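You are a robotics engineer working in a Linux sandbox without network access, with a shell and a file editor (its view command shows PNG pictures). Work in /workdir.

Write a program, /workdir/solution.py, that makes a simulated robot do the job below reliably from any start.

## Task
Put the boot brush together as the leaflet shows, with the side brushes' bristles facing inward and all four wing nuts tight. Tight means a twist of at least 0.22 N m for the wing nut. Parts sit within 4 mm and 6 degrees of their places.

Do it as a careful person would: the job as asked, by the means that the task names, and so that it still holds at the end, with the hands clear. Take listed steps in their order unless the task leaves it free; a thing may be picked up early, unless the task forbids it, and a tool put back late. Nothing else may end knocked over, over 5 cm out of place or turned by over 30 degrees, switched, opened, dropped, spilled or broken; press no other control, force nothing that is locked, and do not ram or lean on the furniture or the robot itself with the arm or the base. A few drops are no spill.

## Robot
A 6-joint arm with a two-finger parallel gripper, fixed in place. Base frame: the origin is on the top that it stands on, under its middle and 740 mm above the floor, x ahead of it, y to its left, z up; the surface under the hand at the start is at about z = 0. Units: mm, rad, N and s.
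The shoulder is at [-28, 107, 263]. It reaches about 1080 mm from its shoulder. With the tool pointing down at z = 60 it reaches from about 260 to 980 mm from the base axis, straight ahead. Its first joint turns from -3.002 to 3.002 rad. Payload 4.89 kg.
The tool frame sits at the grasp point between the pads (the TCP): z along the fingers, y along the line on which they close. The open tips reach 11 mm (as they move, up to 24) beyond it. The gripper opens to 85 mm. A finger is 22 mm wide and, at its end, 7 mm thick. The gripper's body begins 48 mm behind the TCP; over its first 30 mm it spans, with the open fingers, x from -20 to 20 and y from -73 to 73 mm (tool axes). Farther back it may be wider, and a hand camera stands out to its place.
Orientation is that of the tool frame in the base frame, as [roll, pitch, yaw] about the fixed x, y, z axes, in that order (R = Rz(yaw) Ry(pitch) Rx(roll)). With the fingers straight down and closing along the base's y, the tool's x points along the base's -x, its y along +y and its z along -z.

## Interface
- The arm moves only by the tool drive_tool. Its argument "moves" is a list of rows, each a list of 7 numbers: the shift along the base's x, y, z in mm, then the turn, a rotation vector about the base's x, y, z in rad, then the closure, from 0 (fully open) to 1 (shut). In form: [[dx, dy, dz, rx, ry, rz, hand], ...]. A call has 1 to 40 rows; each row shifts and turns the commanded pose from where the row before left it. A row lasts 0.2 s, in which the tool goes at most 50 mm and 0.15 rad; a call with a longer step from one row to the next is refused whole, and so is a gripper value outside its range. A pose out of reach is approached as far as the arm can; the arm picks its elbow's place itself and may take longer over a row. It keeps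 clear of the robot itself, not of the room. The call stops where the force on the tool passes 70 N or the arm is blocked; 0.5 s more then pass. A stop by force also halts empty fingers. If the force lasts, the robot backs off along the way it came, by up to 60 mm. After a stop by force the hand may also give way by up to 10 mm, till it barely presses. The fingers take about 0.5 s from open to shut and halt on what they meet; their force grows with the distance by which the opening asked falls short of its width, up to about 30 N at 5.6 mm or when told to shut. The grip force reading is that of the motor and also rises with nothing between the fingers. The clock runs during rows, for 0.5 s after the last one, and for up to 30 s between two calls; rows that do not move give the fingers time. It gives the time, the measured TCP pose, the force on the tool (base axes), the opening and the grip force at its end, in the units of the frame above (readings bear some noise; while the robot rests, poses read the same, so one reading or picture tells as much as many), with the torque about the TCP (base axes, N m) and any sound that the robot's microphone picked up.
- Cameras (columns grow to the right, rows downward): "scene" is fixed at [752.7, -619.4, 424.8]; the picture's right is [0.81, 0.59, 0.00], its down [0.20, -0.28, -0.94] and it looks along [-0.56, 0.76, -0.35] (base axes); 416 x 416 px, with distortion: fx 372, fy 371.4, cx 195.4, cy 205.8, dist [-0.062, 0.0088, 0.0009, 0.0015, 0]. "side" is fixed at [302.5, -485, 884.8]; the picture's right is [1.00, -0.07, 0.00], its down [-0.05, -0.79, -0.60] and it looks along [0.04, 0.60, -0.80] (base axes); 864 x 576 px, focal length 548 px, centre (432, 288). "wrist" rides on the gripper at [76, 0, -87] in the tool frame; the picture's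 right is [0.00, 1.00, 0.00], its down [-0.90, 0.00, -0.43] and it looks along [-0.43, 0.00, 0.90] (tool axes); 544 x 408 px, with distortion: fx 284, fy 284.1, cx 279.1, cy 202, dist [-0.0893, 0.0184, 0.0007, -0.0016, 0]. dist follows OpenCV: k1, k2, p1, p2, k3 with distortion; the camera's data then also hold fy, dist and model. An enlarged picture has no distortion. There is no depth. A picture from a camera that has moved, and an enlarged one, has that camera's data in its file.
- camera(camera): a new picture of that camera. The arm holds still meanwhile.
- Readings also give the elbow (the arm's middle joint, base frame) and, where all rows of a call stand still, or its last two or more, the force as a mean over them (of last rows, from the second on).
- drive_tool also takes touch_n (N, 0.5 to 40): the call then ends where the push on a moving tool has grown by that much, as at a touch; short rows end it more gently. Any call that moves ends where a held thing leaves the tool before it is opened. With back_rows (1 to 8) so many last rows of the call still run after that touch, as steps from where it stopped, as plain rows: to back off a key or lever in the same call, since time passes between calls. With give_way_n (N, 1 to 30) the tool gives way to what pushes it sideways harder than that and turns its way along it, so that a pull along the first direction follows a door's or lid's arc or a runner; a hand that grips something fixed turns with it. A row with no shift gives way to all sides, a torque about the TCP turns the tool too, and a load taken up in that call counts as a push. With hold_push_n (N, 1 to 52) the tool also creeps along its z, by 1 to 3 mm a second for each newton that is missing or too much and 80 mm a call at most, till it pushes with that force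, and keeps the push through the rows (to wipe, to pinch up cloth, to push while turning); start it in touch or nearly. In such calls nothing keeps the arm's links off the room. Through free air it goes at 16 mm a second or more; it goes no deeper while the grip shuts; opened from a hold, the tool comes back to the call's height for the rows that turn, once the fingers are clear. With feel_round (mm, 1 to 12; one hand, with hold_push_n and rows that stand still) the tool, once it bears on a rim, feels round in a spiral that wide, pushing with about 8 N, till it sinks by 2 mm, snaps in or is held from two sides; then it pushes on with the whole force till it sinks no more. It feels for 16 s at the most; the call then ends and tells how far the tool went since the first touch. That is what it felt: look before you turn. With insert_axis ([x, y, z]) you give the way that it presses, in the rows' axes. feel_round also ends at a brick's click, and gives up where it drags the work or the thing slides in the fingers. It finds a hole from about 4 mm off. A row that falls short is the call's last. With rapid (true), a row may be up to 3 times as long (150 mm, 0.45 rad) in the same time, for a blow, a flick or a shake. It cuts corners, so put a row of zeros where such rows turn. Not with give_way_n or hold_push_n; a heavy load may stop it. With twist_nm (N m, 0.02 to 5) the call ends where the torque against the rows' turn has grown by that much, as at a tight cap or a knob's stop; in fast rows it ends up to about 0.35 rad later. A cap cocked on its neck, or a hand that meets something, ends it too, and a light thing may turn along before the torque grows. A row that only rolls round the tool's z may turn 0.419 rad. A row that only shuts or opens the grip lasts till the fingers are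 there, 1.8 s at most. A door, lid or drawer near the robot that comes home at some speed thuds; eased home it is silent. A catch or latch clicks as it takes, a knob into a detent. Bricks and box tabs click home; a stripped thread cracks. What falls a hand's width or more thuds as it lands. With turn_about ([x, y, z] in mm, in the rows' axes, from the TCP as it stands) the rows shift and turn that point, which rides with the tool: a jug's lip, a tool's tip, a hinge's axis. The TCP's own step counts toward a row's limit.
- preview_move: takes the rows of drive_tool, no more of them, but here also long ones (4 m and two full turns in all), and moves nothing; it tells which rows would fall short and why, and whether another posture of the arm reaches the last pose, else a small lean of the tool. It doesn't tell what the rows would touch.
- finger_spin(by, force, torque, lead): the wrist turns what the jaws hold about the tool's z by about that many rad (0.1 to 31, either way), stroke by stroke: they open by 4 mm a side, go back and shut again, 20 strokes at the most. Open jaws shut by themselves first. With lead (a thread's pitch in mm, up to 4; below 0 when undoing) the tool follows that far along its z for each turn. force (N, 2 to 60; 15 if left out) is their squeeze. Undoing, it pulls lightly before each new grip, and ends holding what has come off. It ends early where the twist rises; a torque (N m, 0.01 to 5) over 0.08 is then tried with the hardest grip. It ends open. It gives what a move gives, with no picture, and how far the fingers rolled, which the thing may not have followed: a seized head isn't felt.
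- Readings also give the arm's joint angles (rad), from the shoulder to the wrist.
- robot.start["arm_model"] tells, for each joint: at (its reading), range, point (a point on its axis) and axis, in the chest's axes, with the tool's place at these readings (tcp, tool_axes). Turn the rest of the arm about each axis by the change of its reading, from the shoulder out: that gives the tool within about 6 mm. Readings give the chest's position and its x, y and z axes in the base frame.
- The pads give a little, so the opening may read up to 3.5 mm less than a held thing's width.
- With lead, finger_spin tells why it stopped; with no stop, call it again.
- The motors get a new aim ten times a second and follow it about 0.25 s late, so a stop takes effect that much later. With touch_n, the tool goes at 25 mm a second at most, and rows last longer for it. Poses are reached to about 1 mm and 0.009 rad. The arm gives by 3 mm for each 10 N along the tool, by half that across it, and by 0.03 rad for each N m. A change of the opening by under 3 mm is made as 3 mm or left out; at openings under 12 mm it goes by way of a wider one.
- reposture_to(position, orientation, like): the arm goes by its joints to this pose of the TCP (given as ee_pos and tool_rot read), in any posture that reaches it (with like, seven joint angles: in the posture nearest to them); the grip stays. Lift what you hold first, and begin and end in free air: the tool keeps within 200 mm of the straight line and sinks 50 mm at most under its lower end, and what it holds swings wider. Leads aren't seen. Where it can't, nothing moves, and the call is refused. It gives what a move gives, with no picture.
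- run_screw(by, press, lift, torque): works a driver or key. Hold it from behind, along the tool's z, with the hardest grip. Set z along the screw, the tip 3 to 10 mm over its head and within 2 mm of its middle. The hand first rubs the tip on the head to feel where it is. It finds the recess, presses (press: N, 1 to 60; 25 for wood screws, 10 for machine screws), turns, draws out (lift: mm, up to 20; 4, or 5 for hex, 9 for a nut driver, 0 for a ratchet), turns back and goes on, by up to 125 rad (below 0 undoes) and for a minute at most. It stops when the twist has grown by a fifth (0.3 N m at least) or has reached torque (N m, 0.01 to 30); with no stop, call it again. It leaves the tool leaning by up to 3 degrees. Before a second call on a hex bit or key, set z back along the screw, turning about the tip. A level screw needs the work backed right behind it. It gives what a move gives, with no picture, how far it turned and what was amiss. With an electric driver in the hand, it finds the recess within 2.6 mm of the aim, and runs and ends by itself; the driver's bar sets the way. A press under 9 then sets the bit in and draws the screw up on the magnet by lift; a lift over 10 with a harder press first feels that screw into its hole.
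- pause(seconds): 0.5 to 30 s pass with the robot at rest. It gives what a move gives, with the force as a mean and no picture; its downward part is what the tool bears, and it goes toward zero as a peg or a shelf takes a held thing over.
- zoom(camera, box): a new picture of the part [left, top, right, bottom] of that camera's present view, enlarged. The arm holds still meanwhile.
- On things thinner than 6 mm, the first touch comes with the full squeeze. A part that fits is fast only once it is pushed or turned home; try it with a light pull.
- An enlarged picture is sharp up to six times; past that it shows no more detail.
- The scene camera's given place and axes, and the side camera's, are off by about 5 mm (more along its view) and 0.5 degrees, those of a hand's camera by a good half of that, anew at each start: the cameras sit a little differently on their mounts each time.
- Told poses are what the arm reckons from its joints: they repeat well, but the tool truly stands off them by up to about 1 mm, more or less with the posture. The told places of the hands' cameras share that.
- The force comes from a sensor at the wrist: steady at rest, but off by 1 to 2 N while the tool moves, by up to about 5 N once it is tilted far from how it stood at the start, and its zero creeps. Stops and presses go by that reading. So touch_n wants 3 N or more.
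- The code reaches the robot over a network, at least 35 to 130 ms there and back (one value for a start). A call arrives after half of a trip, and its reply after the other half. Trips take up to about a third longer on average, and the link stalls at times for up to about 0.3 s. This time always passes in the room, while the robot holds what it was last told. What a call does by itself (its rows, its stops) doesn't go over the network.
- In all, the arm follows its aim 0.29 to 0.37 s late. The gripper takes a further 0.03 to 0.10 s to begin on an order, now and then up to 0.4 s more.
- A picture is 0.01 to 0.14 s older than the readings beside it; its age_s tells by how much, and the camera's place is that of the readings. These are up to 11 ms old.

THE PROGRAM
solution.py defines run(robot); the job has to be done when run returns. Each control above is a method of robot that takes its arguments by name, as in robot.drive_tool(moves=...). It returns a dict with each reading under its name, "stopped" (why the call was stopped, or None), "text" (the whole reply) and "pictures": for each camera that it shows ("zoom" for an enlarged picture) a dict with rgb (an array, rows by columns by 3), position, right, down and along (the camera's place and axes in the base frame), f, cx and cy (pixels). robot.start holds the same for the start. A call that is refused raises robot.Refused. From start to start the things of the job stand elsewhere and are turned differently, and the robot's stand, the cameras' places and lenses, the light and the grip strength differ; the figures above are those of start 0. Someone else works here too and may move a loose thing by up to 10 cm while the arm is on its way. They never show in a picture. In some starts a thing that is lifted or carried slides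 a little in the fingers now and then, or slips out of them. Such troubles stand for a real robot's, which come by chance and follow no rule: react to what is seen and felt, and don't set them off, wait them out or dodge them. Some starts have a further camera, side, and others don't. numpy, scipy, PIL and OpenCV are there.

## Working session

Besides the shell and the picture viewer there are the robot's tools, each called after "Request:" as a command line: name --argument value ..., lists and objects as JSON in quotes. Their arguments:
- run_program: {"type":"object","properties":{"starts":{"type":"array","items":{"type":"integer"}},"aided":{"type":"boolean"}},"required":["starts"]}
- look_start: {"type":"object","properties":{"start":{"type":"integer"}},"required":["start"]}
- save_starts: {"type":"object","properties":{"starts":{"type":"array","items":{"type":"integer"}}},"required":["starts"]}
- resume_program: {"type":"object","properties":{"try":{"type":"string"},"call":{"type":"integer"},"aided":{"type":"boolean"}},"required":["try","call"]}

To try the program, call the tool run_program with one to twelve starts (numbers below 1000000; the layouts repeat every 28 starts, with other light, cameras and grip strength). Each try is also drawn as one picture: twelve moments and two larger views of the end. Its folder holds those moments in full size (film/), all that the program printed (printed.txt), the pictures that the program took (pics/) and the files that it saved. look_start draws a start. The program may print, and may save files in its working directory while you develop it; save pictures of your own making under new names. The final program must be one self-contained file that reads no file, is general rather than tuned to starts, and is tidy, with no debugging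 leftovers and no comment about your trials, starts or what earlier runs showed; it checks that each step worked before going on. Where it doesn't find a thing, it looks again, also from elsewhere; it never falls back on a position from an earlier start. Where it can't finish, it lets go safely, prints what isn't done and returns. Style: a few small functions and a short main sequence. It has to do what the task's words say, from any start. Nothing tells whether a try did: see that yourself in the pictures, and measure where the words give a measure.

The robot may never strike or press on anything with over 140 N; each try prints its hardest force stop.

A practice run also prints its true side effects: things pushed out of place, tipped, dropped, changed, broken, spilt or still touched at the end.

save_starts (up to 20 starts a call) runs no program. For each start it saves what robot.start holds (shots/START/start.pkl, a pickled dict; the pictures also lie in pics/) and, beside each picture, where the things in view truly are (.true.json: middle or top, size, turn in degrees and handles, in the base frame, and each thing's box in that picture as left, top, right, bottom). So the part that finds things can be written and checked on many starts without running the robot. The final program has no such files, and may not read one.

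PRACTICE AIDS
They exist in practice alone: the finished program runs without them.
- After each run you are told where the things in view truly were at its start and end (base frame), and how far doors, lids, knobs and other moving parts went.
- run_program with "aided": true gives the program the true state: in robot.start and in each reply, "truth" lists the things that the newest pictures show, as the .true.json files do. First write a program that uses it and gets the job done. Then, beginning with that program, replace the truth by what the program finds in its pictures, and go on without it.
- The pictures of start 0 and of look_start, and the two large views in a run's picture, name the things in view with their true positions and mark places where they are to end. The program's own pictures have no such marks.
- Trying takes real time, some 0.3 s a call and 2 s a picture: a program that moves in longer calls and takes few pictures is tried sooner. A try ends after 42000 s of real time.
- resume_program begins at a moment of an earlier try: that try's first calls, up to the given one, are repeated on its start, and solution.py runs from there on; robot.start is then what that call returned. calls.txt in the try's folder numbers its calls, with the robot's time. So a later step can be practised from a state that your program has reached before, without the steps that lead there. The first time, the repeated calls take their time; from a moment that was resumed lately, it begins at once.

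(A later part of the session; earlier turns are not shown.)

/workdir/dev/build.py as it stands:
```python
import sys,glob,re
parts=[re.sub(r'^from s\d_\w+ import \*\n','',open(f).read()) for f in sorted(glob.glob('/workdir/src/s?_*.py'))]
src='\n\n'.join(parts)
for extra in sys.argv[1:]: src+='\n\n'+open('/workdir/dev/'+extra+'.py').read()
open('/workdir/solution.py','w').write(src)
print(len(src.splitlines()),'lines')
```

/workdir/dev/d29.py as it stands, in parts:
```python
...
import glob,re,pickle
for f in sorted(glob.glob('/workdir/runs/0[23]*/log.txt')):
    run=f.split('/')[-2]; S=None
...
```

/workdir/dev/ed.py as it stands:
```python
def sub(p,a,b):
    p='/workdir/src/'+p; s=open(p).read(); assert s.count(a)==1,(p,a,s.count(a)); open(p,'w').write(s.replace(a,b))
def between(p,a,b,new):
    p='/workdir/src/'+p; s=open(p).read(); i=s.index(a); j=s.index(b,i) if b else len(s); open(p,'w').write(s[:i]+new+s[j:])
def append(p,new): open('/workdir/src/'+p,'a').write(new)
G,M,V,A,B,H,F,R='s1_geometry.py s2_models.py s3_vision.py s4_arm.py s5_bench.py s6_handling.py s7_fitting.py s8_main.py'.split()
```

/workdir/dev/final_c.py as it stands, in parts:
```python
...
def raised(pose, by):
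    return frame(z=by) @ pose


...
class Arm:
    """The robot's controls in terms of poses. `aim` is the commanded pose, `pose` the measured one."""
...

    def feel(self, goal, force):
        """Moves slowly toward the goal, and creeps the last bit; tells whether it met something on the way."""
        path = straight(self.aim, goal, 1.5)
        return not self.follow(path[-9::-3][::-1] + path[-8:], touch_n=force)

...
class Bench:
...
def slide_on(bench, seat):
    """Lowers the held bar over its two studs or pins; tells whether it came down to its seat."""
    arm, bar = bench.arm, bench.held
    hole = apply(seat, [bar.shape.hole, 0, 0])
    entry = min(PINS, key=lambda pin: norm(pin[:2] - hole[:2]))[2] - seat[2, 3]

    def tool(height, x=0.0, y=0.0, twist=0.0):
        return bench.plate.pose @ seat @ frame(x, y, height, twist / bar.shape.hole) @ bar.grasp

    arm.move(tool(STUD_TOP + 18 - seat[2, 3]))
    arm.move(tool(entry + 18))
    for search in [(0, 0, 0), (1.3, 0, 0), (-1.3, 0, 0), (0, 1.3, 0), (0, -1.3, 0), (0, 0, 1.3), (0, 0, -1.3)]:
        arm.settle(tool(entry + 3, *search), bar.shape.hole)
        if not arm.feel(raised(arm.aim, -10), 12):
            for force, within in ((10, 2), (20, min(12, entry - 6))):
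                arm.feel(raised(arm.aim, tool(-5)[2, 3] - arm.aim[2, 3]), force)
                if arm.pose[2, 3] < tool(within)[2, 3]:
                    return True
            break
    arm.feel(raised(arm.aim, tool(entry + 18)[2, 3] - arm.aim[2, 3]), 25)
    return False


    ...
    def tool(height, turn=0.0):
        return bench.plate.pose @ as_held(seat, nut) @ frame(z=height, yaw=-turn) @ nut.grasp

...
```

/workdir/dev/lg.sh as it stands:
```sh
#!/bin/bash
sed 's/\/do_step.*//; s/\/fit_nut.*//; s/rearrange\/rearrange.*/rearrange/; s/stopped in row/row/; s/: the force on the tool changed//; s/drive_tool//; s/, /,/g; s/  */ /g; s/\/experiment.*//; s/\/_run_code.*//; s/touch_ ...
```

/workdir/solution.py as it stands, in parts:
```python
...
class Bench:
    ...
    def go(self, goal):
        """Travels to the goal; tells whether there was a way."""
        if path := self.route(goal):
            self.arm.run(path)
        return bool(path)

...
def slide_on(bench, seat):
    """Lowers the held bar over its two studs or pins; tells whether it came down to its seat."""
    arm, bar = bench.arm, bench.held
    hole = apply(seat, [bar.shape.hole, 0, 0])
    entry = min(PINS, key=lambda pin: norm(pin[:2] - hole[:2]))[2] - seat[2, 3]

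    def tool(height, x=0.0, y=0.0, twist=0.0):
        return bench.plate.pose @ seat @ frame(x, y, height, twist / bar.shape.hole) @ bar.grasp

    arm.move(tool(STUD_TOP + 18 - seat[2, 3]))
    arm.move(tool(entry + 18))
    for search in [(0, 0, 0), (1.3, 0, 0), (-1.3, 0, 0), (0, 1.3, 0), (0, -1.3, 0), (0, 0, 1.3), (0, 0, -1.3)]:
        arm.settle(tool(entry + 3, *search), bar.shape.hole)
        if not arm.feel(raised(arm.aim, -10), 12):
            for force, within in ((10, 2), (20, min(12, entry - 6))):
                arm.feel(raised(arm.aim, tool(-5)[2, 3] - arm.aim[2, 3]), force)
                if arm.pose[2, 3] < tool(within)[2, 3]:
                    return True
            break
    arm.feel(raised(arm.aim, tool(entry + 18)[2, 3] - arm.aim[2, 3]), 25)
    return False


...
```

View /workdir/dev/m.png

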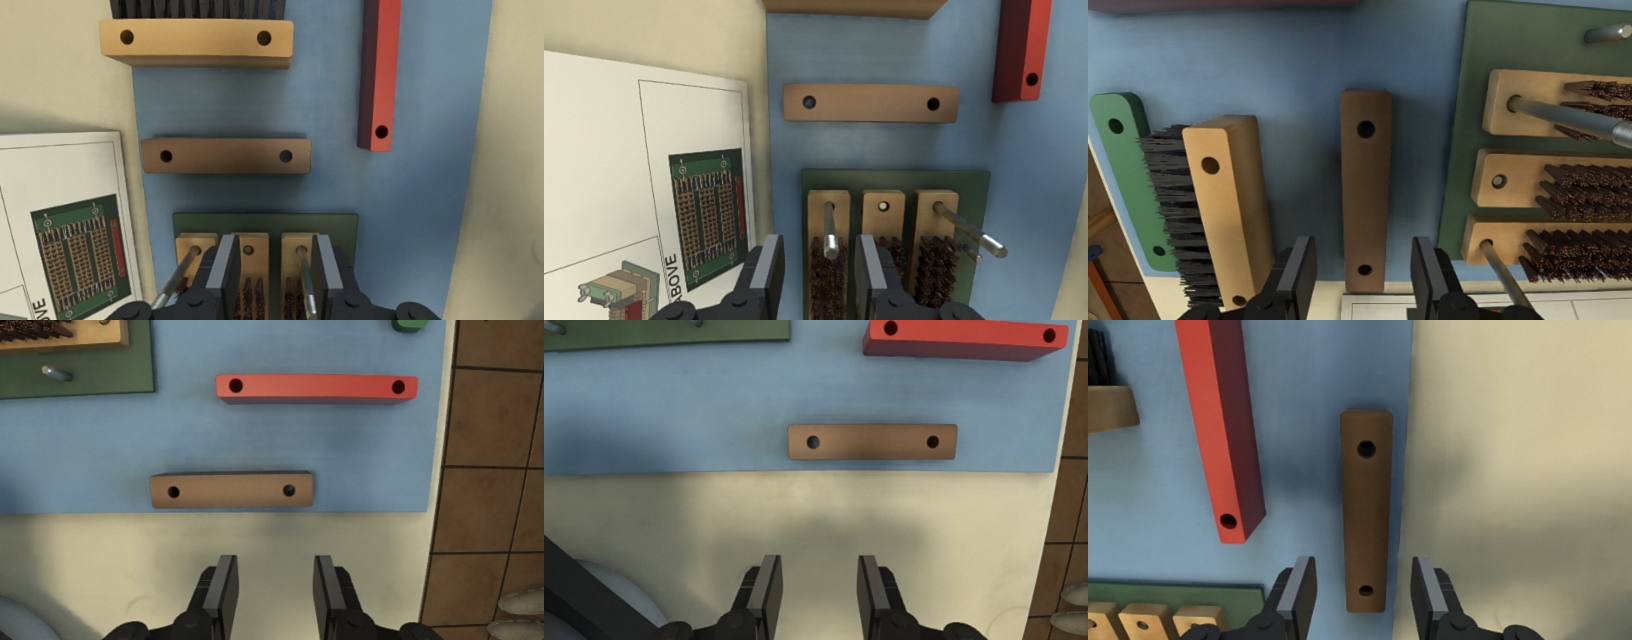

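```bash
cd /workdir; grep -h "slide_on" runs/0{28,29,30,31,32,37,39}*/log.txt 2>/dev/null | grep -c "touch_n': 10"; grep "slide_on" runs/0{28,29,30,31,32,37,39}*/log.txt 2>/dev/null | grep -B1 -A1 "touch_n': 20" | sed 's/the force on the tool changed//; s/ M \[.*//; s#/log.txt##; s#runs/##' | head -30
```

```text
154
028_start152: 408.3 #273 drive_tool {'touch_n': 10} -> stopped in row 6:   [274.6, 302.2, 142.6] F [1.6, 2.8, -1.0]
028_start152: 412.4 #274 drive_tool {'touch_n': 20} ->  [274.5, 302.3, 98.7] F [3.2, 3.9, 10.7]
028_start152: 459.7 #311 drive_tool {'touch_n': 12} ->  [403.0, 177.2, 156.5] F [0.1, -0.1, -0.7]
--
028_start152:2642.1 #1987 drive_tool {'touch_n': 10} -> stopped in row 9:   [283.0, 172.5, 62.4] F [0.6, -0.3, -2.4]
028_start152:2643.9 #1988 drive_tool {'touch_n': 20} -> stopped in row 5:   [282.9, 172.5, 62.4] F [0.7, -0.4, -2.6]
028_start155: 143.4 #74 drive_tool {'touch_n': 12} ->  [317.9, 262.3, 62.1] F [0.9, -0.8, -0.4]
--
032_start236: 348.1 #276 drive_tool {'touch_n': 10} -> stopped in row 26:  [368.6, 279.1, 65.2] F [-0.3, -0.1, 2.6]
032_start236: 350.0 #277 drive_tool {'touch_n': 20} -> stopped in row 6:   [368.7, 279.0, 64.5] F [0.6, -0.9, 2.4]
032_start236: 404.9 #316 drive_tool {'touch_n': 12} ->  [283.5, 228.7, 159.0] F [-0.1, 0.5, -0.2]
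--
032_start240: 611.7 #459 drive_tool {'touch_n': 10} -> stopped in row 7:   [403.6, 177.0, 141.4] F [-0.1, -0.1, -2.1]
032_start240: 615.8 #460 drive_tool {'touch_n': 20} ->  [404.0, 177.0, 97.9] F [-6.2, -1.6, 13.9]
032_start240: 660.5 #497 drive_tool {'touch_n': 12} ->  [265.2, 314.8, 144.2] F [-0.2, -0.4, -0.6]
--
032_start244:1480.9 #1090 drive_tool {'touch_n': 10} -> stopped in row 9:   [280.6, 174.9, 64.4] F [1.9, -0.8, -3.6]
032_start244:1482.7 #1091 drive_tool {'touch_n': 20} -> stopped in row 6:   [280.8, 174.8, 64.0] F [1.7, -0.6, -3.8]
032_start245: 133.3 #85 drive_tool {'touch_n': 12} ->  [360.3, 219.2, 61.0] F [-0.6, 1.2, -1.0]
--
037_start196: 975.6 #551 drive_tool {'touch_n': 10} -> stopped in row 19:  [275.9, 304.6, 103.5] F [-1.0, -0.2, 1.3]
037_start196: 977.8 #552 drive_tool {'touch_n': 20} -> stopped in row 7:   [276.0, 304.8, 102.4] F [-1.6, 0.3, 0.4]
037_start196:1251.6 #705 drive_tool {'touch_n': 12} ->  [403.5, 177.3, 156.8] F [-1.6, -1.2, -0.7]
--
039_start294: 420.6 #267 drive_tool {'touch_n': 10} -> stopped in row 18:  [310.8, 269.2, 101.9] F [-0.4, 0.3, 0.7]
039_start294: 422.6 #268 drive_tool {'touch_n': 20} -> stopped in row 6:   [311.3, 268.8, 100.8] F [0.0, 0.1, -0.6]
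039_start294: 477.5 #307 drive_tool {'touch_n': 12} ->  [439.8, 142.2, 157.2] F [0.8, 0.8, -1.6]
--
039_start322: 197.4 #120 drive_tool {'touch_n': 10} -> stopped in row 26:  [411.6, 237.8, 64.1] F [4.0, -3.5, 1.5]
039_start322: 199.5 #121 drive_tool {'touch_n': 20} -> stopped in row 7:   [410.5, 238.9, 60.3] F [-0.7, 0.6, -4.1]
```

```bash
cd /workdir/dev; cat > p44.py <<'EOF'
from ed import *
sub(A,'def feel(self, goal, force):','def feel(self, goal, force, pace=2):')
sub(A,'path[-9::-3]','path[-9::-pace]')
sub(F,'''            for force, within in ((10, 2), (20, min(12, entry - 6))):
                arm.feel(raised(arm.aim, tool(-5)[2, 3] - arm.aim[2, 3]), force)
''','''            for force, pace, within in ((10, 2, 2), (25, 1, min(12, entry - 6))):
                arm.feel(raised(arm.aim, tool(-5)[2, 3] - arm.aim[2, 3]), force, pace)
''')
EOF
python3 p44.py; cd ..; python3 dev/build.py; cp solution.py dev/final_d.py; diff dev/final_c.py solution.py; python3 -c "import solution"
```

```text
1446 lines
573c573
<     def feel(self, goal, force):
---
>     def feel(self, goal, force, pace=2):
576c576
<         return not self.follow(path[-9::-3][::-1] + path[-8:], touch_n=force)
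---
>         return not self.follow(path[-9::-pace][::-1] + path[-8:], touch_n=force)
1223,1224c1223,1224
<             for force, within in ((10, 2), (20, min(12, entry - 6))):
<                 arm.feel(raised(arm.aim, tool(-5)[2, 3] - arm.aim[2, 3]), force)
---
>             for force, pace, within in ((10, 2, 2), (25, 1, min(12, entry - 6))):
>                 arm.feel(raised(arm.aim, tool(-5)[2, 3] - arm.aim[2, 3]), force, pace)
```

Request:
run_program --starts '[350,310,312,315,320,324]'

```text
start 350: the program ran to its end; ended at 1700 s after 945 calls; force stops 0; side effects: none; picture: runs/041_start350/film.png
truly, at the start (base frame, mm): mud scraper bar middle [491.0, -60.0, 29.0], turned -45.0 degrees; sole brush middle [260.0, 90.0, 28.0], turned -45.0 degrees; sole brush middle [76.0, 253.0, 28.0], turned -45.0 degrees; sole brush middle [423.0, -93.0, 28.0], turned -45.0 degrees; spacer rail middle [251.0, 350.0, 24.0], turned -45.0 degrees; side brush middle [203.0, 430.0, 32.0], turned -34.0 degrees; top bar middle [138.0, 463.0, 15.0], turned -45.0 degrees; spacer rail middle [520.0, 81.0, 24.0], turned -45.0 degrees; side brush middle [601.0, 23.0, 32.0], turned -46.0 degrees; top bar middle [633.0, -32.0, 15.0], turned -45.0 degrees; wing nut middle [27.0, 414.0, 8.0], turned 52.0 degrees; wing nut middle [88.0, 343.0, 19.0], turned 45.0 degrees; wing nut middle [119.0, 283.0, 18.0], turned -155.0 degrees; wing nut middle [166.0, 265.0, 19.0], turned 45.0 degrees; boot brush plate middle [364.0, 194.0, 67.0], turned -45.0 degrees; blue work board middle [336.0, 166.0, 5.0], turned -45.0 degrees
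truly, at the end (base frame, mm): mud scraper bar middle [313.0, 144.0, 37.0], turned 135.0 degrees; sole brush middle [375.0, 206.0, 36.0], turned 135.0 degrees; sole brush middle [341.0, 172.0, 36.0], turned -45.0 degrees; sole brush middle [408.0, 240.0, 36.0], turned 135.0 degrees; spacer rail middle [300.0, 281.0, 46.0], turned -45.0 degrees; side brush middle [311.0, 270.0, 83.0], turned -45.0 degrees; top bar middle [300.0, 280.0, 112.0], turned -45.0 degrees; spacer rail middle [449.0, 131.0, 46.0], turned -45.0 degrees; side brush middle [438.0, 141.0, 83.0], turned 134.0 degrees; top bar middle [449.0, 132.0, 112.0], turned -45.0 degrees; wing nut middle [482.0, 165.0, 128.0], turned 13.0 degrees; wing nut middle [334.0, 314.0, 128.0], turned -142.0 degrees; wing nut middle [414.0, 97.0, 128.0], turned 160.0 degrees; wing nut middle [266.0, 247.0, 128.0], turned 13.0 degrees; boot brush plate middle [363.0, 195.0, 67.0], turned -45.0 degrees; blue work board middle [335.0, 166.0, 5.0], turned -45.0 degrees
The boot brush is assembled.

start 310: the program ran to its end; ended at 1785 s after 1094 calls; force stops 0; side effects: none; picture: runs/041_start310/film.png
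truly, at the start (base frame, mm): mud scraper bar middle [421.0, 11.0, 29.0], turned -45.0 degrees; sole brush middle [189.0, 160.0, 28.0], turned -45.0 degrees; sole brush middle [6.0, 324.0, 28.0], turned -45.0 degrees; sole brush middle [356.0, -104.0, 26.0], turned -172.0 degrees; spacer rail middle [194.0, 437.0, 24.0], turned 140.0 degrees; side brush middle [124.0, 477.0, 32.0], turned -45.0 degrees; top bar middle [67.0, 534.0, 15.0], turned -45.0 degrees; spacer rail middle [449.0, 152.0, 24.0], turned -45.0 degrees; side brush middle [500.0, 78.0, 32.0], turned 134.0 degrees; top bar middle [562.0, 39.0, 15.0], turned -45.0 degrees; wing nut middle [-21.0, 453.0, 19.0], turned 45.0 degrees; wing nut middle [-4.0, 413.0, 18.0], turned -10.0 degrees; wing nut middle [57.0, 375.0, 19.0], turned 45.0 degrees; wing nut middle [96.0, 336.0, 19.0], turned 45.0 degrees; boot brush leaflet middle [427.0, 463.0, 133.0], turned -46.0 degrees; boot brush plate middle [294.0, 265.0, 67.0], turned -45.0 degrees
truly, at the end (base frame, mm): mud scraper bar middle [242.0, 214.0, 37.0], turned 135.0 degrees; sole brush middle [304.0, 276.0, 36.0], turned 135.0 degrees; sole brush middle [339.0, 310.0, 36.0], turned 135.0 degrees; sole brush middle [270.0, 241.0, 36.0], turned -45.0 degrees; spacer rail middle [231.0, 350.0, 46.0], turned 135.0 degrees; side brush middle [241.0, 338.0, 83.0], turned -45.0 degrees; top bar middle [229.0, 350.0, 112.0], turned -45.0 degrees; spacer rail middle [378.0, 201.0, 46.0], turned -45.0 degrees; side brush middle [368.0, 212.0, 83.0], turned 134.0 degrees; top bar middle [379.0, 201.0, 112.0], turned -45.0 degrees; wing nut middle [344.0, 167.0, 128.0], turned -166.0 degrees; wing nut middle [412.0, 234.0, 128.0], turned 18.0 degrees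; wing nut middle [264.0, 384.0, 128.0], turned -138.0 degrees; wing nut middle [196.0, 316.0, 128.0], turned -133.0 degrees; boot brush plate middle [293.0, 265.0, 67.0], turned -45.0 degrees; blue work board middle [265.0, 236.0, 5.0], turned -45.0 degrees
Setback: the sole brush has moved
Setback: a move ended early (stopped in row 4: the held thing left the tool; the commanded pose is now the measured one)
Setback: a move ended early (stopped in row 2: the held thing left the tool; the commanded pose is now the measured one)
The boot brush is assembled.

start 312: the program ran to its end; ended at 1808 s after 1180 calls; force stops 0; side effects: none; picture: runs/041_start312/film.png
truly, at the start (base frame, mm): mud scraper bar middle [349.0, -160.0, 20.0], turned 145.0 degrees; sole brush middle [224.0, 125.0, 28.0], turned -45.0 degrees; sole brush middle [41.0, 288.0, 28.0], turned -45.0 degrees; sole brush middle [387.0, -58.0, 28.0], turned -45.0 degrees; spacer rail middle [216.0, 385.0, 24.0], turned -45.0 degrees; side brush middle [159.0, 442.0, 32.0], turned -45.0 degrees; top bar middle [103.0, 498.0, 15.0], turned -45.0 degrees; spacer rail middle [484.0, 117.0, 24.0], turned -45.0 degrees; side brush middle [541.0, 60.0, 32.0], turned 135.0 degrees; top bar middle [591.0, -31.0, 15.0], turned -59.0 degrees; wing nut middle [33.0, 389.0, 18.0], turned -17.0 degrees; wing nut middle [178.0, 562.0, 8.0], turned -29.0 degrees; wing nut middle [92.0, 339.0, 19.0], turned 45.0 degrees; wing nut middle [122.0, 305.0, 18.0], turned -83.0 degrees; boot brush leaflet middle [491.0, 392.0, 133.0], turned -45.0 degrees; boot brush plate middle [329.0, 230.0, 67.0], turned -45.0 degrees
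truly, at the end (base frame, mm): mud scraper bar middle [277.0, 179.0, 37.0], turned 134.0 degrees; sole brush middle [340.0, 241.0, 36.0], turned -46.0 degrees; sole brush middle [374.0, 275.0, 36.0], turned 135.0 degrees; sole brush middle [306.0, 207.0, 36.0], turned 135.0 degrees; spacer rail middle [266.0, 315.0, 46.0], turned -45.0 degrees; side brush middle [277.0, 304.0, 83.0], turned -46.0 degrees; top bar middle [266.0, 316.0, 112.0], turned -46.0 degrees; spacer rail middle [414.0, 167.0, 46.0], turned -46.0 degrees; side brush middle [403.0, 176.0, 83.0], turned 134.0 degrees; top bar middle [414.0, 166.0, 112.0], turned -46.0 degrees; wing nut middle [379.0, 132.0, 128.0], turned -9.0 degrees; wing nut middle [448.0, 199.0, 128.0], turned 7.0 degrees; wing nut middle [232.0, 282.0, 128.0], turned -140.0 degrees; wing nut middle [300.0, 349.0, 128.0], turned 40.0 degrees; boot brush plate middle [329.0, 230.0, 67.0], turned -45.0 degrees; blue work board middle [301.0, 202.0, 5.0], turned -45.0 degrees
Setback: the side brush has slid in the fingers
The boot brush is assembled.

start 315: the program ran to its end; ended at 1935 s after 1151 calls; force stops 1, the hardest at 73 N; side effects: none; picture: runs/041_start315/film.png
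truly, at the start (base frame, mm): mud scraper bar middle [456.0, -25.0, 29.0], turned -45.0 degrees; sole brush middle [224.0, 125.0, 28.0], turned -45.0 degrees; sole brush middle [41.0, 288.0, 28.0], turned -45.0 degrees; sole brush middle [367.0, -104.0, 26.0], turned 115.0 degrees; spacer rail middle [216.0, 385.0, 24.0], turned -45.0 degrees; side brush middle [159.0, 442.0, 32.0], turned -45.0 degrees; top bar middle [103.0, 499.0, 15.0], turned -45.0 degrees; spacer rail middle [484.0, 117.0, 24.0], turned -45.0 degrees; side brush middle [541.0, 60.0, 32.0], turned 135.0 degrees; top bar middle [598.0, 4.0, 15.0], turned -45.0 degrees; wing nut middle [-1.0, 430.0, 18.0], turned -143.0 degrees; wing nut middle [50.0, 398.0, 18.0], turned 70.0 degrees; wing nut middle [92.0, 339.0, 19.0], turned 45.0 degrees; wing nut middle [153.0, 299.0, 18.0], turned -179.0 degrees; boot brush plate middle [329.0, 230.0, 67.0], turned -45.0 degrees; boot brush leaflet middle [559.0, 334.0, 133.0], turned -47.0 degrees
truly, at the end (base frame, mm): mud scraper bar middle [279.0, 176.0, 37.0], turned 135.0 degrees; sole brush middle [305.0, 205.0, 36.0], turned -45.0 degrees; sole brush middle [340.0, 239.0, 36.0], turned 135.0 degrees; sole brush middle [374.0, 272.0, 36.0], turned -45.0 degrees; spacer rail middle [266.0, 313.0, 46.0], turned -45.0 degrees; side brush middle [276.0, 302.0, 83.0], turned -45.0 degrees; top bar middle [266.0, 313.0, 112.0], turned -45.0 degrees; spacer rail middle [414.0, 165.0, 46.0], turned -45.0 degrees; side brush middle [404.0, 176.0, 83.0], turned 135.0 degrees; top bar middle [415.0, 164.0, 112.0], turned -45.0 degrees; wing nut middle [448.0, 198.0, 128.0], turned -172.0 degrees; wing nut middle [380.0, 130.0, 128.0], turned -173.0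 degrees; wing nut middle [232.0, 279.0, 128.0], turned -133.0 degrees; wing nut middle [300.0, 347.0, 128.0], turned -117.0 degrees; boot brush plate middle [329.0, 228.0, 67.0], turned -45.0 degrees; blue work board middle [300.0, 201.0, 5.0], turned -45.0 degrees
Setback: the sole brush has moved
The boot brush is assembled.

start 320: the program ran to its end; ended at 2710 s after 1708 calls; force stops 0; side effects: none; picture: runs/041_start320/film.png
truly, at the start (base frame, mm): mud scraper bar middle [456.0, -25.0, 29.0], turned -45.0 degrees; sole brush middle [224.0, 125.0, 28.0], turned -45.0 degrees; sole brush middle [41.0, 288.0, 28.0], turned -45.0 degrees; sole brush middle [337.0, -137.0, 25.0], turned -128.0 degrees; spacer rail middle [216.0, 385.0, 24.0], turned -45.0 degrees; side brush middle [159.0, 442.0, 32.0], turned -45.0 degrees; top bar middle [103.0, 499.0, 15.0], turned -45.0 degrees; spacer rail middle [484.0, 117.0, 24.0], turned -45.0 degrees; side brush middle [541.0, 60.0, 32.0], turned 135.0 degrees; top bar middle [598.0, 4.0, 15.0], turned -45.0 degrees; wing nut middle [-67.0, 323.0, 9.0], turned 24.0 degrees; wing nut middle [26.0, 387.0, 18.0], turned -113.0 degrees; wing nut middle [92.0, 339.0, 19.0], turned 45.0 degrees; wing nut middle [148.0, 288.0, 18.0], turned 17.0 degrees
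truly, at the end (base frame, mm): mud scraper bar middle [277.0, 178.0, 37.0], turned 135.0 degrees; sole brush middle [338.0, 241.0, 36.0], turned 135.0 degrees; sole brush middle [371.0, 276.0, 36.0], turned 135.0 degrees; sole brush middle [304.0, 207.0, 36.0], turned 135.0 degrees; spacer rail middle [263.0, 315.0, 46.0], turned -45.0 degrees; side brush middle [273.0, 304.0, 83.0], turned -45.0 degrees; top bar middle [263.0, 315.0, 112.0], turned -45.0 degrees; spacer rail middle [413.0, 168.0, 46.0], turned -45.0 degrees; side brush middle [403.0, 179.0, 83.0], turned 135.0 degrees; top bar middle [414.0, 168.0, 112.0], turned -45.0 degrees; wing nut middle [446.0, 202.0, 128.0], turned -169.0 degrees; wing nut middle [379.0, 133.0, 128.0], turned 18.0 degrees; wing nut middle [229.0, 281.0, 128.0], turned -132.0 degrees; wing nut middle [297.0, 349.0, 128.0], turned 46.0 degrees; boot brush plate middle [327.0, 230.0, 67.0], turned -45.0 degrees; blue work board middle [300.0, 202.0, 5.0], turned -45.0 degrees
Setback: the fingers met something beside the sole brush
Setback: the side brush has slid in the fingers
Setback: a move ended early (out of reach)
Setback: the wing nut has slid in the fingers
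Setback: a move ended early (stopped in row 2: the held thing left the tool; the commanded pose is now the measured one)
The boot brush is assembled.

start 324: the program ran to its end; ended at 1455 s after 978 calls; force stops 0; side effects: none; picture: runs/041_start324/film.png
truly, at the start (base frame, mm): mud scraper bar middle [295.0, -179.0, 20.0], turned 97.0 degrees; sole brush middle [224.0, 125.0, 28.0], turned -45.0 degrees; sole brush middle [41.0, 288.0, 28.0], turned -45.0 degrees; sole brush middle [387.0, -58.0, 28.0], turned -45.0 degrees; spacer rail middle [216.0, 385.0, 24.0], turned -45.0 degrees; side brush middle [159.0, 442.0, 32.0], turned -45.0 degrees; top bar middle [103.0, 498.0, 15.0], turned -45.0 degrees; spacer rail middle [484.0, 117.0, 24.0], turned -45.0 degrees; side brush middle [485.0, 4.0, 32.0], turned -64.0 degrees; top bar middle [598.0, 3.0, 15.0], turned -45.0 degrees; wing nut middle [65.0, 363.0, 18.0], turned -117.0 degrees; wing nut middle [-45.0, 277.0, 9.0], turned -33.0 degrees; wing nut middle [92.0, 339.0, 19.0], turned 45.0 degrees; wing nut middle [131.0, 300.0, 19.0], turned 45.0 degrees; boot brush leaflet middle [491.0, 392.0, 133.0], turned -45.0 degrees; small yellow t-shirt middle [702.0, 519.0, 22.0], its own corners (two of the hem, then the upper outer ends) [[721.0, 571.0, 3.0], [704.0, 511.0, 2.0], [636.0, 539.0, 1.0], [815.0, 468.0, 1.0]], the middle of its top edge [695.0, 461.0, 2.0], 22% lying open
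truly, at the end (base frame, mm): mud scraper bar middle [279.0, 178.0, 37.0], turned -45.0 degrees; sole brush middle [341.0, 241.0, 36.0], turned -45.0 degrees; sole brush middle [374.0, 274.0, 36.0], turned -45.0 degrees; sole brush middle [306.0, 207.0, 36.0], turned 135.0 degrees; spacer rail middle [266.0, 315.0, 46.0], turned -45.0 degrees; side brush middle [278.0, 305.0, 83.0], turned -45.0 degrees; top bar middle [266.0, 315.0, 112.0], turned -45.0 degrees; spacer rail middle [415.0, 166.0, 46.0], turned -45.0 degrees; side brush middle [404.0, 176.0, 83.0], turned 135.0 degrees; top bar middle [415.0, 166.0, 112.0], turned -45.0 degrees; wing nut middle [381.0, 132.0, 128.0], turned -171.0 degrees; wing nut middle [449.0, 200.0, 128.0], turned -173.0 degrees; wing nut middle [300.0, 349.0, 128.0], turned -143.0 degrees; wing nut middle [232.0, 281.0, 128.0], turned 37.0 degrees; boot brush plate middle [330.0, 230.0, 67.0], turned -45.0 degrees; blue work board middle [301.0, 202.0, 5.0], turned -45.0 degrees
The boot brush is assembled.
```

```bash
cd /workdir; cmp solution.py dev/final_d.py && echo same; cat > dev/tm.py <<'EOF'
import sys
L=[l.split() for l in open('/workdir/runs/%s/calls.txt'%sys.argv[1]) if l[0].isdigit()]
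t0=0; out=[]; line=''
for n,t,_,name in L:
    t=float(t); d=t-t0; t0=t
    if name=='preview_move' or not float(sys.argv[2])<t<float(sys.argv[3]): continue
    if name in('camera','zoom'):
        out.append(line); line='[%s%s %.0f]'%(name[0],n,t)
    else: line+=(' R' if name[0]=='r' else ' ')+('%.1f'%d).lstrip('0')
out.append(line)
print('\n'.join(o for o in out if o.count(' ')>4))
EOF
python3 dev/tm.py 041_start315 60 2000 | cut -c1-200
```

```text
same
[c63 110] .9 4.7 .9 1.1 1.1 1.1 1.3 1.5 .9 1.1 6.2
[c76 132] 1.3 1.3 .9 .9 .9 .9 2.1 1.9 1.1 3.3 .9
[c99 176] .9 4.7 .9 1.1 1.1 1.1 1.3 .8 .9 1.1 6.1
[c112 196] 1.4 .9 .9 .9 .9 .9 .9 2.1 8.5 1.1 3.3 .9
[c131 224] 2.5 R5.0 1.1 2.5
[c139 249] 1.2 4.9 4.3 4.1
[c286 392] 1.0 .9 4.5 .9 .9 1.1 1.3 1.1 1.3 1.5 .9 1.1 1.9
[c301 411] 1.4 .9 .9 2.1 7.1 .9 1.1 3.3 .9
[c322 448] .9 4.6 .9 1.1 1.1 .8 .9 .9 1.1 1.7
[c334 462] 1.4 .9 .9 .9 .9 .9 .9 .9 .9 2.1 7.6 1.1 3.3 .9
[c360 502] .9 4.7 .9 1.0 .9 1.1 1.1 1.1 .9 1.6 1.0 1.7
[c374 519] 1.4 .9 .9 .8 2.1 8.0 1.1 3.2 .9
[c395 562] 1.0 4.5 .9 1.1 1.0 1.1 1.3 .9 .9 1.1 8.8 3.3
[c409 588] 1.5 .9 .9 .9 .9 2.0 5.5 1.1 3.2 1.0
[c431 629] 1.0 .9 4.5 .9 .9 .9 .8 .9 .9 .9 1.1 .9 1.6 .8 1.1 2.1
[c449 650] 1.5 .9 .9 .8 .9 .9 .9 .9 .9 2.1 5.8 1.0 3.4 1.0
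[c475 687] 1.0 .8 4.5 .9 1.1 .9 1.1 1.9 .9 1.1 2.3
[c488 704] 1.4 .9 .9 .9 .9 .9 .8 .9 .9 2.1 3.0 1.1 3.3 .9
[c514 738] 1.0 4.7 .9 .8 .9 1.1 .9 1.6 1.5 1.1 2.3
[c527 755] 1.4 .9 .9 .9 .9 2.1 2.8 1.2 3.3 .9
[z544 775] 4.7 R5.0 .8 8.7 2.1
[z553 826] .9 .9 4.7 .9 .9 1.3 1.1 1.1 1.3 .9 1.0 2.1
[z570 846] 1.1 .9 .9 .9 .9 1.8 6.7 1.2 1.1 2.3 .9 1.0 1.3 2.5 1.5 2.3 .9 .8 .9 1.1 2.3 1.7 2.3 .9 .9 1.8 2.3 1.5 2.3 .8 .9 1.1 2.3 1.5 2.3 .9 .9 1.1 2.4 1.5 2.3 .8 .9 1.1 2.3 1.6 2.2 .9 .9 1.1 3.3 1.5
[z660 1008] .9 .9 4.7 .9 1.1 1.1 1.1 1.1 1.7 .9 1.1 2.5 4.4 .8 1.1 3.3 .9 6.2
[z689 1083] .9 .9 4.5 .9 .9 1.1 1.1 1.2 1.2 1.0 1.6 1.1 2.5 4.7 .9 1.1 3.3 .9 1.7
[z719 1156] .9 .9 .9 4.9 .9 1.0 .9 .9 1.1 1.1 1.1 1.1 1.9 1.8 1.9 1.6 1.1 3.1 4.2 .9 1.1 3.3 .9 5.1
[z754 1235] 1.0 .9 4.7 .9 1.1 1.1 1.1 .8 .9 1.1 7.9
[z770 1259] 1.1 .9 .9 .9 .8 .9 .9 1.7 6.7 1.1 1.1 2.4 .9 1.3 2.5 1.5 2.3 .9 1.3 2.3 1.3 2.2 .9 1.8 2.3 1.5 2.3 .9 1.1 2.3 1.1 2.3 .9 1.3 2.3 1.7 2.3 .9 .9 1.3 2.3 1.1 2.3 .8 .9 1.3 3.3 1.1 2.3 .9 .9 .
[z858 1423] 1.0 4.7 .9 1.1 1.1 1.1 1.9 2.0 1.8 1.7 1.5 1.1 3.3 4.2 .9 1.1 3.2 .9 4.9
[z888 1479] 1.0 4.7 .9 1.1 1.1 1.1 1.9 1.5 1.1 3.7
[z902 1499] 1.1 .9 .9 .9 .9 .9 .8 1.7 6.8 1.2 1.1 2.3 .9 1.3 2.5 1.5 2.3 .9 .9 1.3 2.3 1.5 2.2 .9 1.1 2.3 1.5 2.3 .9 .9 .9 1.1 2.3 1.1 2.3 .9 1.3 2.3 1.2 2.5 .8 .9 1.1 2.3 1.1 2.3 .9 1.7 3.5 1.1 2.3 .
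[z992 1660] 1.0 4.6 .9 .9 1.1 1.1 .9 1.9 .9 1.1 4.6 4.6 .9 1.1 3.3 .9 5.7
[z1020 1730] 1.0 4.7 .9 1.1 .9 1.1 1.3 .9 1.1 7.2
[c1032 1750] 1.4 .9 .9 .9
[z1037 1754] 1.1 .9 .9 1.6 6.7 1.2 1.1 2.3 .9 1.3 2.3 1.0 2.4 .8 1.1 2.3 1.1 2.3 .9 1.1 2.3 1.3 2.3 .8 1.1 2.3 1.1 2.3 .9 1.1 2.4 1.5 2.3 .9 1.1 2.3 1.1 2.3 .9 1.3 2.3 1.0 2.3 .9 1.8 3.2 1.1 2.3 .9 1.
[c1115 1880] 1.0 4.7 .9 1.1 1.0 .9 .9 .9 1.1 6.5
[c1127 1899] 1.4 1.3 .9 .9 .9 .9 .9 .9 .9 2.2 .9 .8 .9 .9 .9 2.1 3.1 1.5 3.3 .9
```

View /workdir/runs/041_start315/film.png

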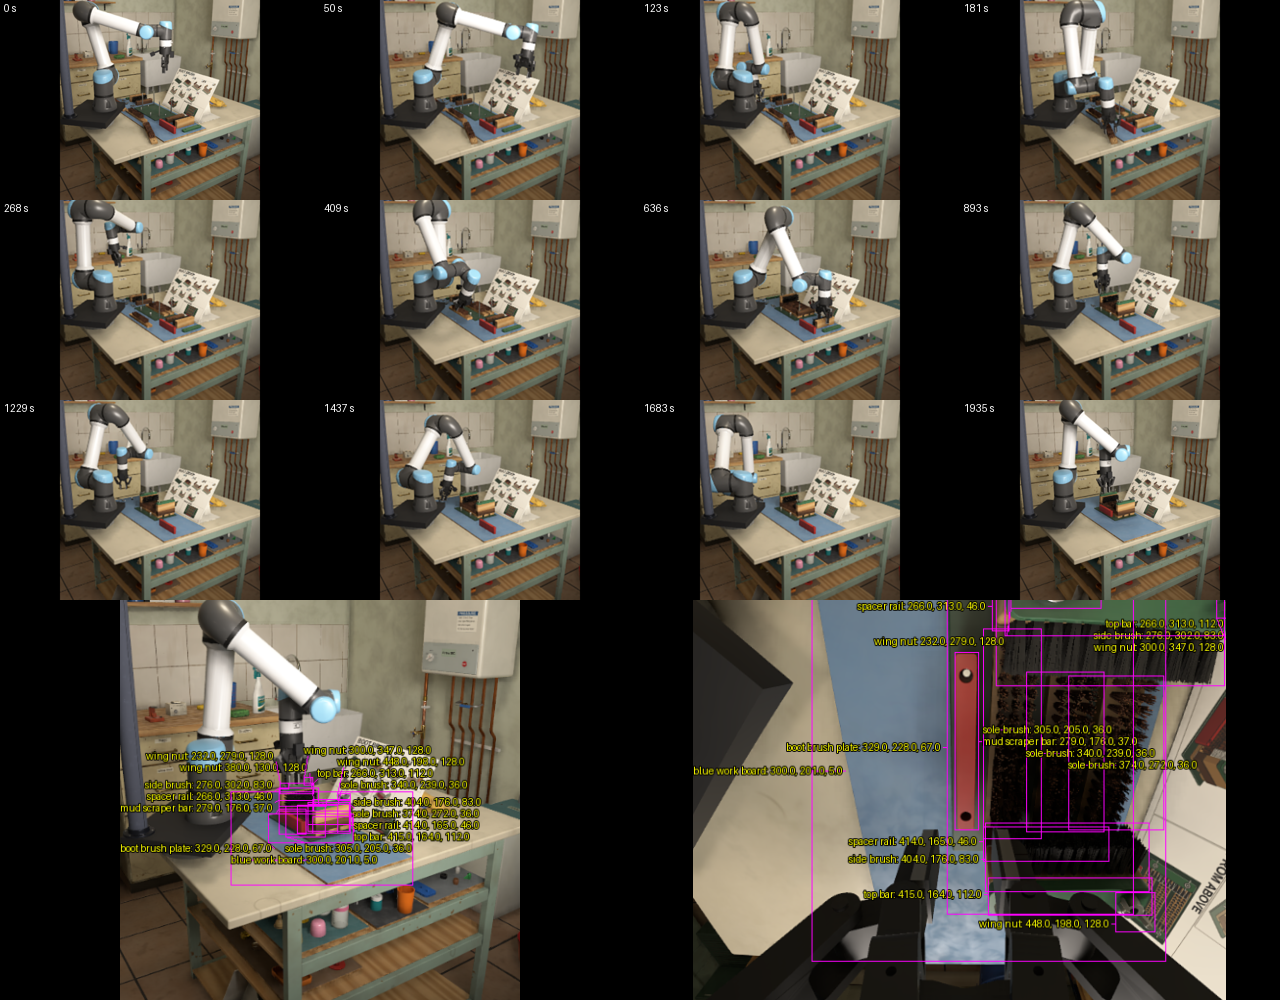

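```bash
cd /workdir; cat > dev/e22.py <<'EOF'
def experiment(robot):
    s=robot.start; print(s['stopped'],s['ee_pos'],s['wrist_force'],s['wrist_torque'],s['finger_gap'],s['text'][-260:])
    r=robot.camera(camera='wrist'); print([(t['centre'],t['tilt'],t['foot_top_z']) for t in r['truth'] if t['name']=='sole brush'])
    arm=Arm(robot); arm.opening=0; arm.feel(raised(arm.aim,-10),25,1); s=STATE['last']; print(s['stopped'],s['ee_pos'],s['wrist_force'],s['clock'])
EOF
python3 dev/build.py hook e22
```

```text
1527 lines
```

Request:
resume_program --try "041_start315" --call 306 --aided true

```text
start 315: the program ran to its end; ended at 424 s after 2 calls; force stops 1, the hardest at 74 N; side effects: bb sole0 is still touched; picture: runs/042_start315/film.png
truly, at the start (base frame, mm): mud scraper bar middle [456.0, -25.0, 29.0], turned -45.0 degrees; sole brush middle [224.0, 125.0, 28.0], turned -45.0 degrees; sole brush middle [41.0, 288.0, 28.0], turned -45.0 degrees; sole brush middle [367.0, -104.0, 26.0], turned 115.0 degrees; spacer rail middle [216.0, 385.0, 24.0], turned -45.0 degrees; side brush middle [159.0, 442.0, 32.0], turned -45.0 degrees; top bar middle [103.0, 499.0, 15.0], turned -45.0 degrees; spacer rail middle [484.0, 117.0, 24.0], turned -45.0 degrees; side brush middle [541.0, 60.0, 32.0], turned 135.0 degrees; top bar middle [598.0, 4.0, 15.0], turned -45.0 degrees; wing nut middle [-1.0, 430.0, 18.0], turned -143.0 degrees; wing nut middle [50.0, 398.0, 18.0], turned 70.0 degrees; wing nut middle [92.0, 339.0, 19.0], turned 45.0 degrees; wing nut middle [153.0, 299.0, 18.0], turned -179.0 degrees; boot brush plate middle [329.0, 230.0, 67.0], turned -45.0 degrees; boot brush leaflet middle [559.0, 334.0, 133.0],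 turned -47.0 degrees
truly, at the end (base frame, mm): mud scraper bar middle [456.0, -25.0, 29.0], turned -45.0 degrees; sole brush middle [305.0, 206.0, 45.0], turned -45.0 degrees; sole brush middle [340.0, 240.0, 36.0], turned 135.0 degrees; sole brush middle [374.0, 274.0, 36.0], turned -45.0 degrees; spacer rail middle [216.0, 385.0, 24.0], turned -45.0 degrees; side brush middle [159.0, 442.0, 32.0], turned -45.0 degrees; top bar middle [103.0, 499.0, 15.0], turned -45.0 degrees; spacer rail middle [484.0, 117.0, 24.0], turned -45.0 degrees; side brush middle [541.0, 60.0, 32.0], turned 135.0 degrees; top bar middle [598.0, 4.0, 15.0], turned -45.0 degrees; wing nut middle [1.0, 431.0, 17.0], turned -144.0 degrees; wing nut middle [51.0, 401.0, 17.0], turned 70.0 degrees; wing nut middle [92.0, 339.0, 19.0], turned 45.0 degrees; wing nut middle [156.0, 299.0, 17.0], turned -180.0 degrees; boot brush plate middle [329.0, 229.0, 67.0], turned -45.0 degrees; blue work board middle [301.0, 202.0, 5.0], turned -45.0 degrees
stopped in row 33: the force on the tool changed by as much as was asked; the commanded pose now lies on the row's line, as far along as the tool got [304.1, 206.2, 70.0] [0.0, -1.4, 1.1] [0.08, -0.09, -0.08] 29.9 665]
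chest position: [-0.1, 0.1, 262.9]
chest axes: [[1.0, 0.0, 0.0003], [0.0, 1.0, 0.0], [-0.0003, 0.0, 1.0]]
stopped in row 33: the force on the tool changed by as much as was asked; the commanded pose now lies on the row's line, as far along as the tool got
[([304.0, 206.0, 45.0], 1, [24.0, 66.0]), ([340.0, 240.0, 36.0], 0, [17.0, 55.0]), ([374.0, 274.0, 36.0], 0, [17.0, 55.0])]
stopped in row 3: the force on the tool passed its limit at 74 N (the readings are from after the stop); the commanded pose is now the measured one [304.2, 206.2, 70.1] [-0.3, -2.5, -0.7] 424.2
real 3 s, cpu 1 s, sim 424 s, 0 pictures
```

```bash
cd /workdir/dev; cat > p45.py <<'EOF'
from ed import *
sub(F,'''            for force, pace, within in ((10, 2, 2), (25, 1, min(12, entry - 6))):
                arm.feel(raised(arm.aim, tool(-5)[2, 3] - arm.aim[2, 3]), force, pace)
                if arm.pose[2, 3] < tool(within)[2, 3]:
''','''            for pace in (2, 1):
                arm.feel(raised(arm.aim, tool(-5)[2, 3] - arm.aim[2, 3]), 10, pace)
                if arm.pose[2, 3] < tool(min(12, entry - 6))[2, 3]:
''')
sub(F,'tells whether it came down to its seat."""','tells whether it came near enough to its seat to be let go."""')
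EOF
python3 p45.py; cd ..; python3 dev/build.py; awk 'length>130' solution.py; python3 dev/tm.py 041_start320 60 2800 | cut -c1-130; grep -h "SETBACK.*out of reach" runs/0[23]*/log.txt | cut -c1-140
```

```text
1446 lines
[c58 96] 2.6 R4.7 1.1 2.6
[c66 119] 1.0 3.0 .9 5.0 6.5 4.2
[c215 275] .9 1.0 4.7 .9 1.0 .9 1.2 .9 1.1 1.4 .9 1.2 6.4
[c230 298] 1.4 1.3 1.0 2.1 1.9 1.2 3.3 .9
[c250 336] .9 1.0 .9 4.6 .9 1.0 1.1 .9 1.0 1.3 1.6 1.2 6.4
[c265 359] 1.4 .9 1.0 .9 1.0 .9 .9 1.0 2.1 8.9 1.6 3.3 1.0
[c290 408] 1.0 4.7 1.0 .9 1.1 1.2 .9 1.4 1.5 1.2 4.3
[c303 428] 1.4 1.0 .9 1.0 2.1 8.5 1.2 3.3 1.0
[c324 467] 1.0 4.6 .9 1.2 1.1 1.1 1.2 .9 1.2 1.7
[c336 482] 1.5 .9 1.0 .9 .9 1.0 .9 1.0 .9 2.1 7.8 1.2 3.3 .9
[c362 523] 1.0 .9 4.6 .9 1.0 .9 1.1 1.2 .9 1.4 .9 1.1 1.7
[c377 541] 1.5 .9 .9 1.0 .9 1.0 .9 2.1 8.0 1.1 3.4 1.1
[c401 588] 1.0 .9 4.8 .9 1.0 .9 1.2 1.1 1.1 1.4 .9 .9 1.4 8.7 3.4
[c418 618] 1.5 1.0 .9 1.0 .9 2.2 2.4 4.6 5.8 1.5
[c430 641] 1.5 .9 1.0 .9 1.0 .9 .9 1.0 .9 2.1 1.8 2.9 3.9 1.6
[c446 662] 1.0 1.7 6.3 5.6 1.1 3.3 1.0 .9 4.9 1.0 3.2
[c517 799] 1.0 .9 4.6 .9 .9 1.2 1.1 1.2 1.3 .9 1.6 1.2 6.1
[c532 823] 1.6 .9 1.0 .9 2.2 5.5 1.6 3.3 .9
[c553 865] .9 1.0 4.5 1.0 .9 1.2 1.1 .9 1.4 .9 1.6 1.1 2.1
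[c568 884] 1.4 1.0 .9 1.0 2.1 5.7 1.2 3.3 1.0
[c589 917] 1.1 4.7 .9 1.2 1.1 1.1 1.0 .9 1.2 2.3
[c601 933] 1.5 .9 1.0 .9 .9 1.0 2.1 3.0 1.1 3.4 .9
[c624 966] 1.0 4.5 .9 1.0 1.1 1.1 1.2 .9 1.6 1.2 2.3
[c637 983] 1.5 1.0 .9 .9 2.2 2.7 1.6 3.3 1.0
[z653 1003] 4.7 R4.8 .9 8.9 1.9
[z662 1029] 1.0 4.8 .9 1.2 1.1 .9 1.2 .9 1.2 2.1
[z676 1046] 1.2 .9 1.0 1.7 6.5 1.3 1.4 2.1 .9 1.2 4.1 1.0 6.1
[z827 1200] 7.0 R5.1 1.1 5.5 5.0 .9 1.2 1.9 1.1 2.4 .9 1.4 2.3 1.6 2.3 .9 1.4 2.3 1.2 2.3 .9 1.4 2.5 1.1 2.4 .9 1.4 2.3 1.1 2.4 .9
[z912 1373] 1.0 1.0 4.5 .9 1.2 .9 1.2 .9 .9 1.0 .9 1.1 2.5 4.6 1.0 1.1 3.3 1.0 6.5
[z942 1424] 1.0 4.8 .9 1.2 .9 1.2 1.1 1.3 1.2 1.1 2.4 4.7 1.0 1.1 3.3 1.0 1.7
[z970 1468] 1.0 1.0 4.9 .9 1.0 .9 1.2 1.1 1.4 1.7 1.8 1.3 .9 1.2 8.1 4.3 1.0 1.3 3.4 .9 5.6
[z1002 1552] 1.0 4.6 .9 .9 1.2 1.1 1.4 .9 .9 1.2 4.9
[z1017 1572] 1.2 .9 2.1 6.7 1.6 .9 7.3
[c1026 1594] 1.0 2.6 8.8 2.5 4.9 1.0 1.1 3.4 .9 .9 5.0 4.5 6.7
[z1184 1796] 1.0 .9 4.5 1.0 .9 1.4 1.1 1.1 1.4 .9 1.1 1.0 1.1 4.9 5.2 4.2
[z1258 1930] 1.0 1.0 4.5 1.0 .9 .9 1.0 .9 .9 1.2 1.1 1.2 .9 .9 1.2 8.7 3.0
[z1281 1964] 1.1 1.0 1.8 6.7 1.3 1.2 2.4 1.0 .9 1.1 2.4 1.9 2.4 .9 1.0 1.3 2.3 1.6 2.3 1.0 .9 1.1 2.4 1.5 2.4 .9 .9 1.2 2.3 1.6 2.
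[z1367 2123] 1.0 .9 4.8 .9 .9 1.0 1.1 1.1 1.2 1.3 .9 1.6 .9 .9 1.2 6.9 4.2 .9 1.2 3.3 1.0 4.3
[z1400 2174] 1.0 1.0 4.5 .9 1.0 1.1 1.2 1.1 1.4 1.5 1.2 4.0
[z1418 2198] 1.1 1.0 .9 1.0 .9 .9 1.0 1.8 6.8 1.2 1.4 2.3 .9 1.0 1.1 2.7 1.1 2.3 1.0 1.7 2.7 1.1 2.4 .9 1.1 2.4 1.5 2.4 .9 1.8 2.3
[z1503 2339] 1.0 .9 4.7 1.0 1.1 1.1 1.2 .9 1.8 .9 1.2 .9 1.2 2.5 4.5 1.0 1.1 3.3 1.0 2.5
[z1529 2380] 4.6 R5.3 1.1 4.7
[z1537 2423] 1.0 4.8 .9 1.2 1.1 .9 1.6 1.1 .9 1.4 .9 1.2 4.7 4.2 .9 1.2 3.3 .9 5.3
[z1567 2491] 1.0 4.7 1.0 1.0 .9 1.2 1.1 .9 1.0 1.1 7.3
[z1583 2515] 1.4 1.0 .9 .9 1.0 .9 1.0 1.8 6.8 1.2 1.2 2.3 .9 1.0 1.1 2.4 1.5 2.4 .9 .9 1.0 1.1 2.3 1.6 2.3 1.0 .9 1.1 2.4 1.5 2.4 
[c1678 2661] 1.0 4.5 1.0 1.1 .9 1.2 1.3 .9 1.2 6.6
[c1690 2681] 1.5 1.4 .9 1.0 .9 .9 1.0 .9 1.0 2.1 3.2 1.2 3.3 .9
2303.9 SETBACK a move ended early (out of reach) settle/start_thread/fit_nut/do_step/<lambda>/persist/assembl
```

```bash
cd /workdir/dev; cat > p46.py <<'EOF'
from ed import *
sub(F,'for pace in (2, 1):','for force, pace in ((10, 2), (20, 1)):')
sub(F,'arm.aim[2, 3]), 10, pace)','arm.aim[2, 3]), force, pace)')
EOF
python3 p46.py; cd ..; python3 dev/build.py; cp solution.py dev/final_e.py; diff dev/final_d.py solution.py; python3 -B -c "import solution"
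```

```text
1446 lines
1210c1210
<     """Lowers the held bar over its two studs or pins; tells whether it came down to its seat."""
---
>     """Lowers the held bar over its two studs or pins; tells whether it came near enough to its seat to be let go."""
1223c1223
<             for force, pace, within in ((10, 2, 2), (25, 1, min(12, entry - 6))):
---
>             for force, pace in ((10, 2), (20, 1)):
1225c1225
<                 if arm.pose[2, 3] < tool(within)[2, 3]:
---
>                 if arm.pose[2, 3] < tool(min(12, entry - 6))[2, 3]:
```

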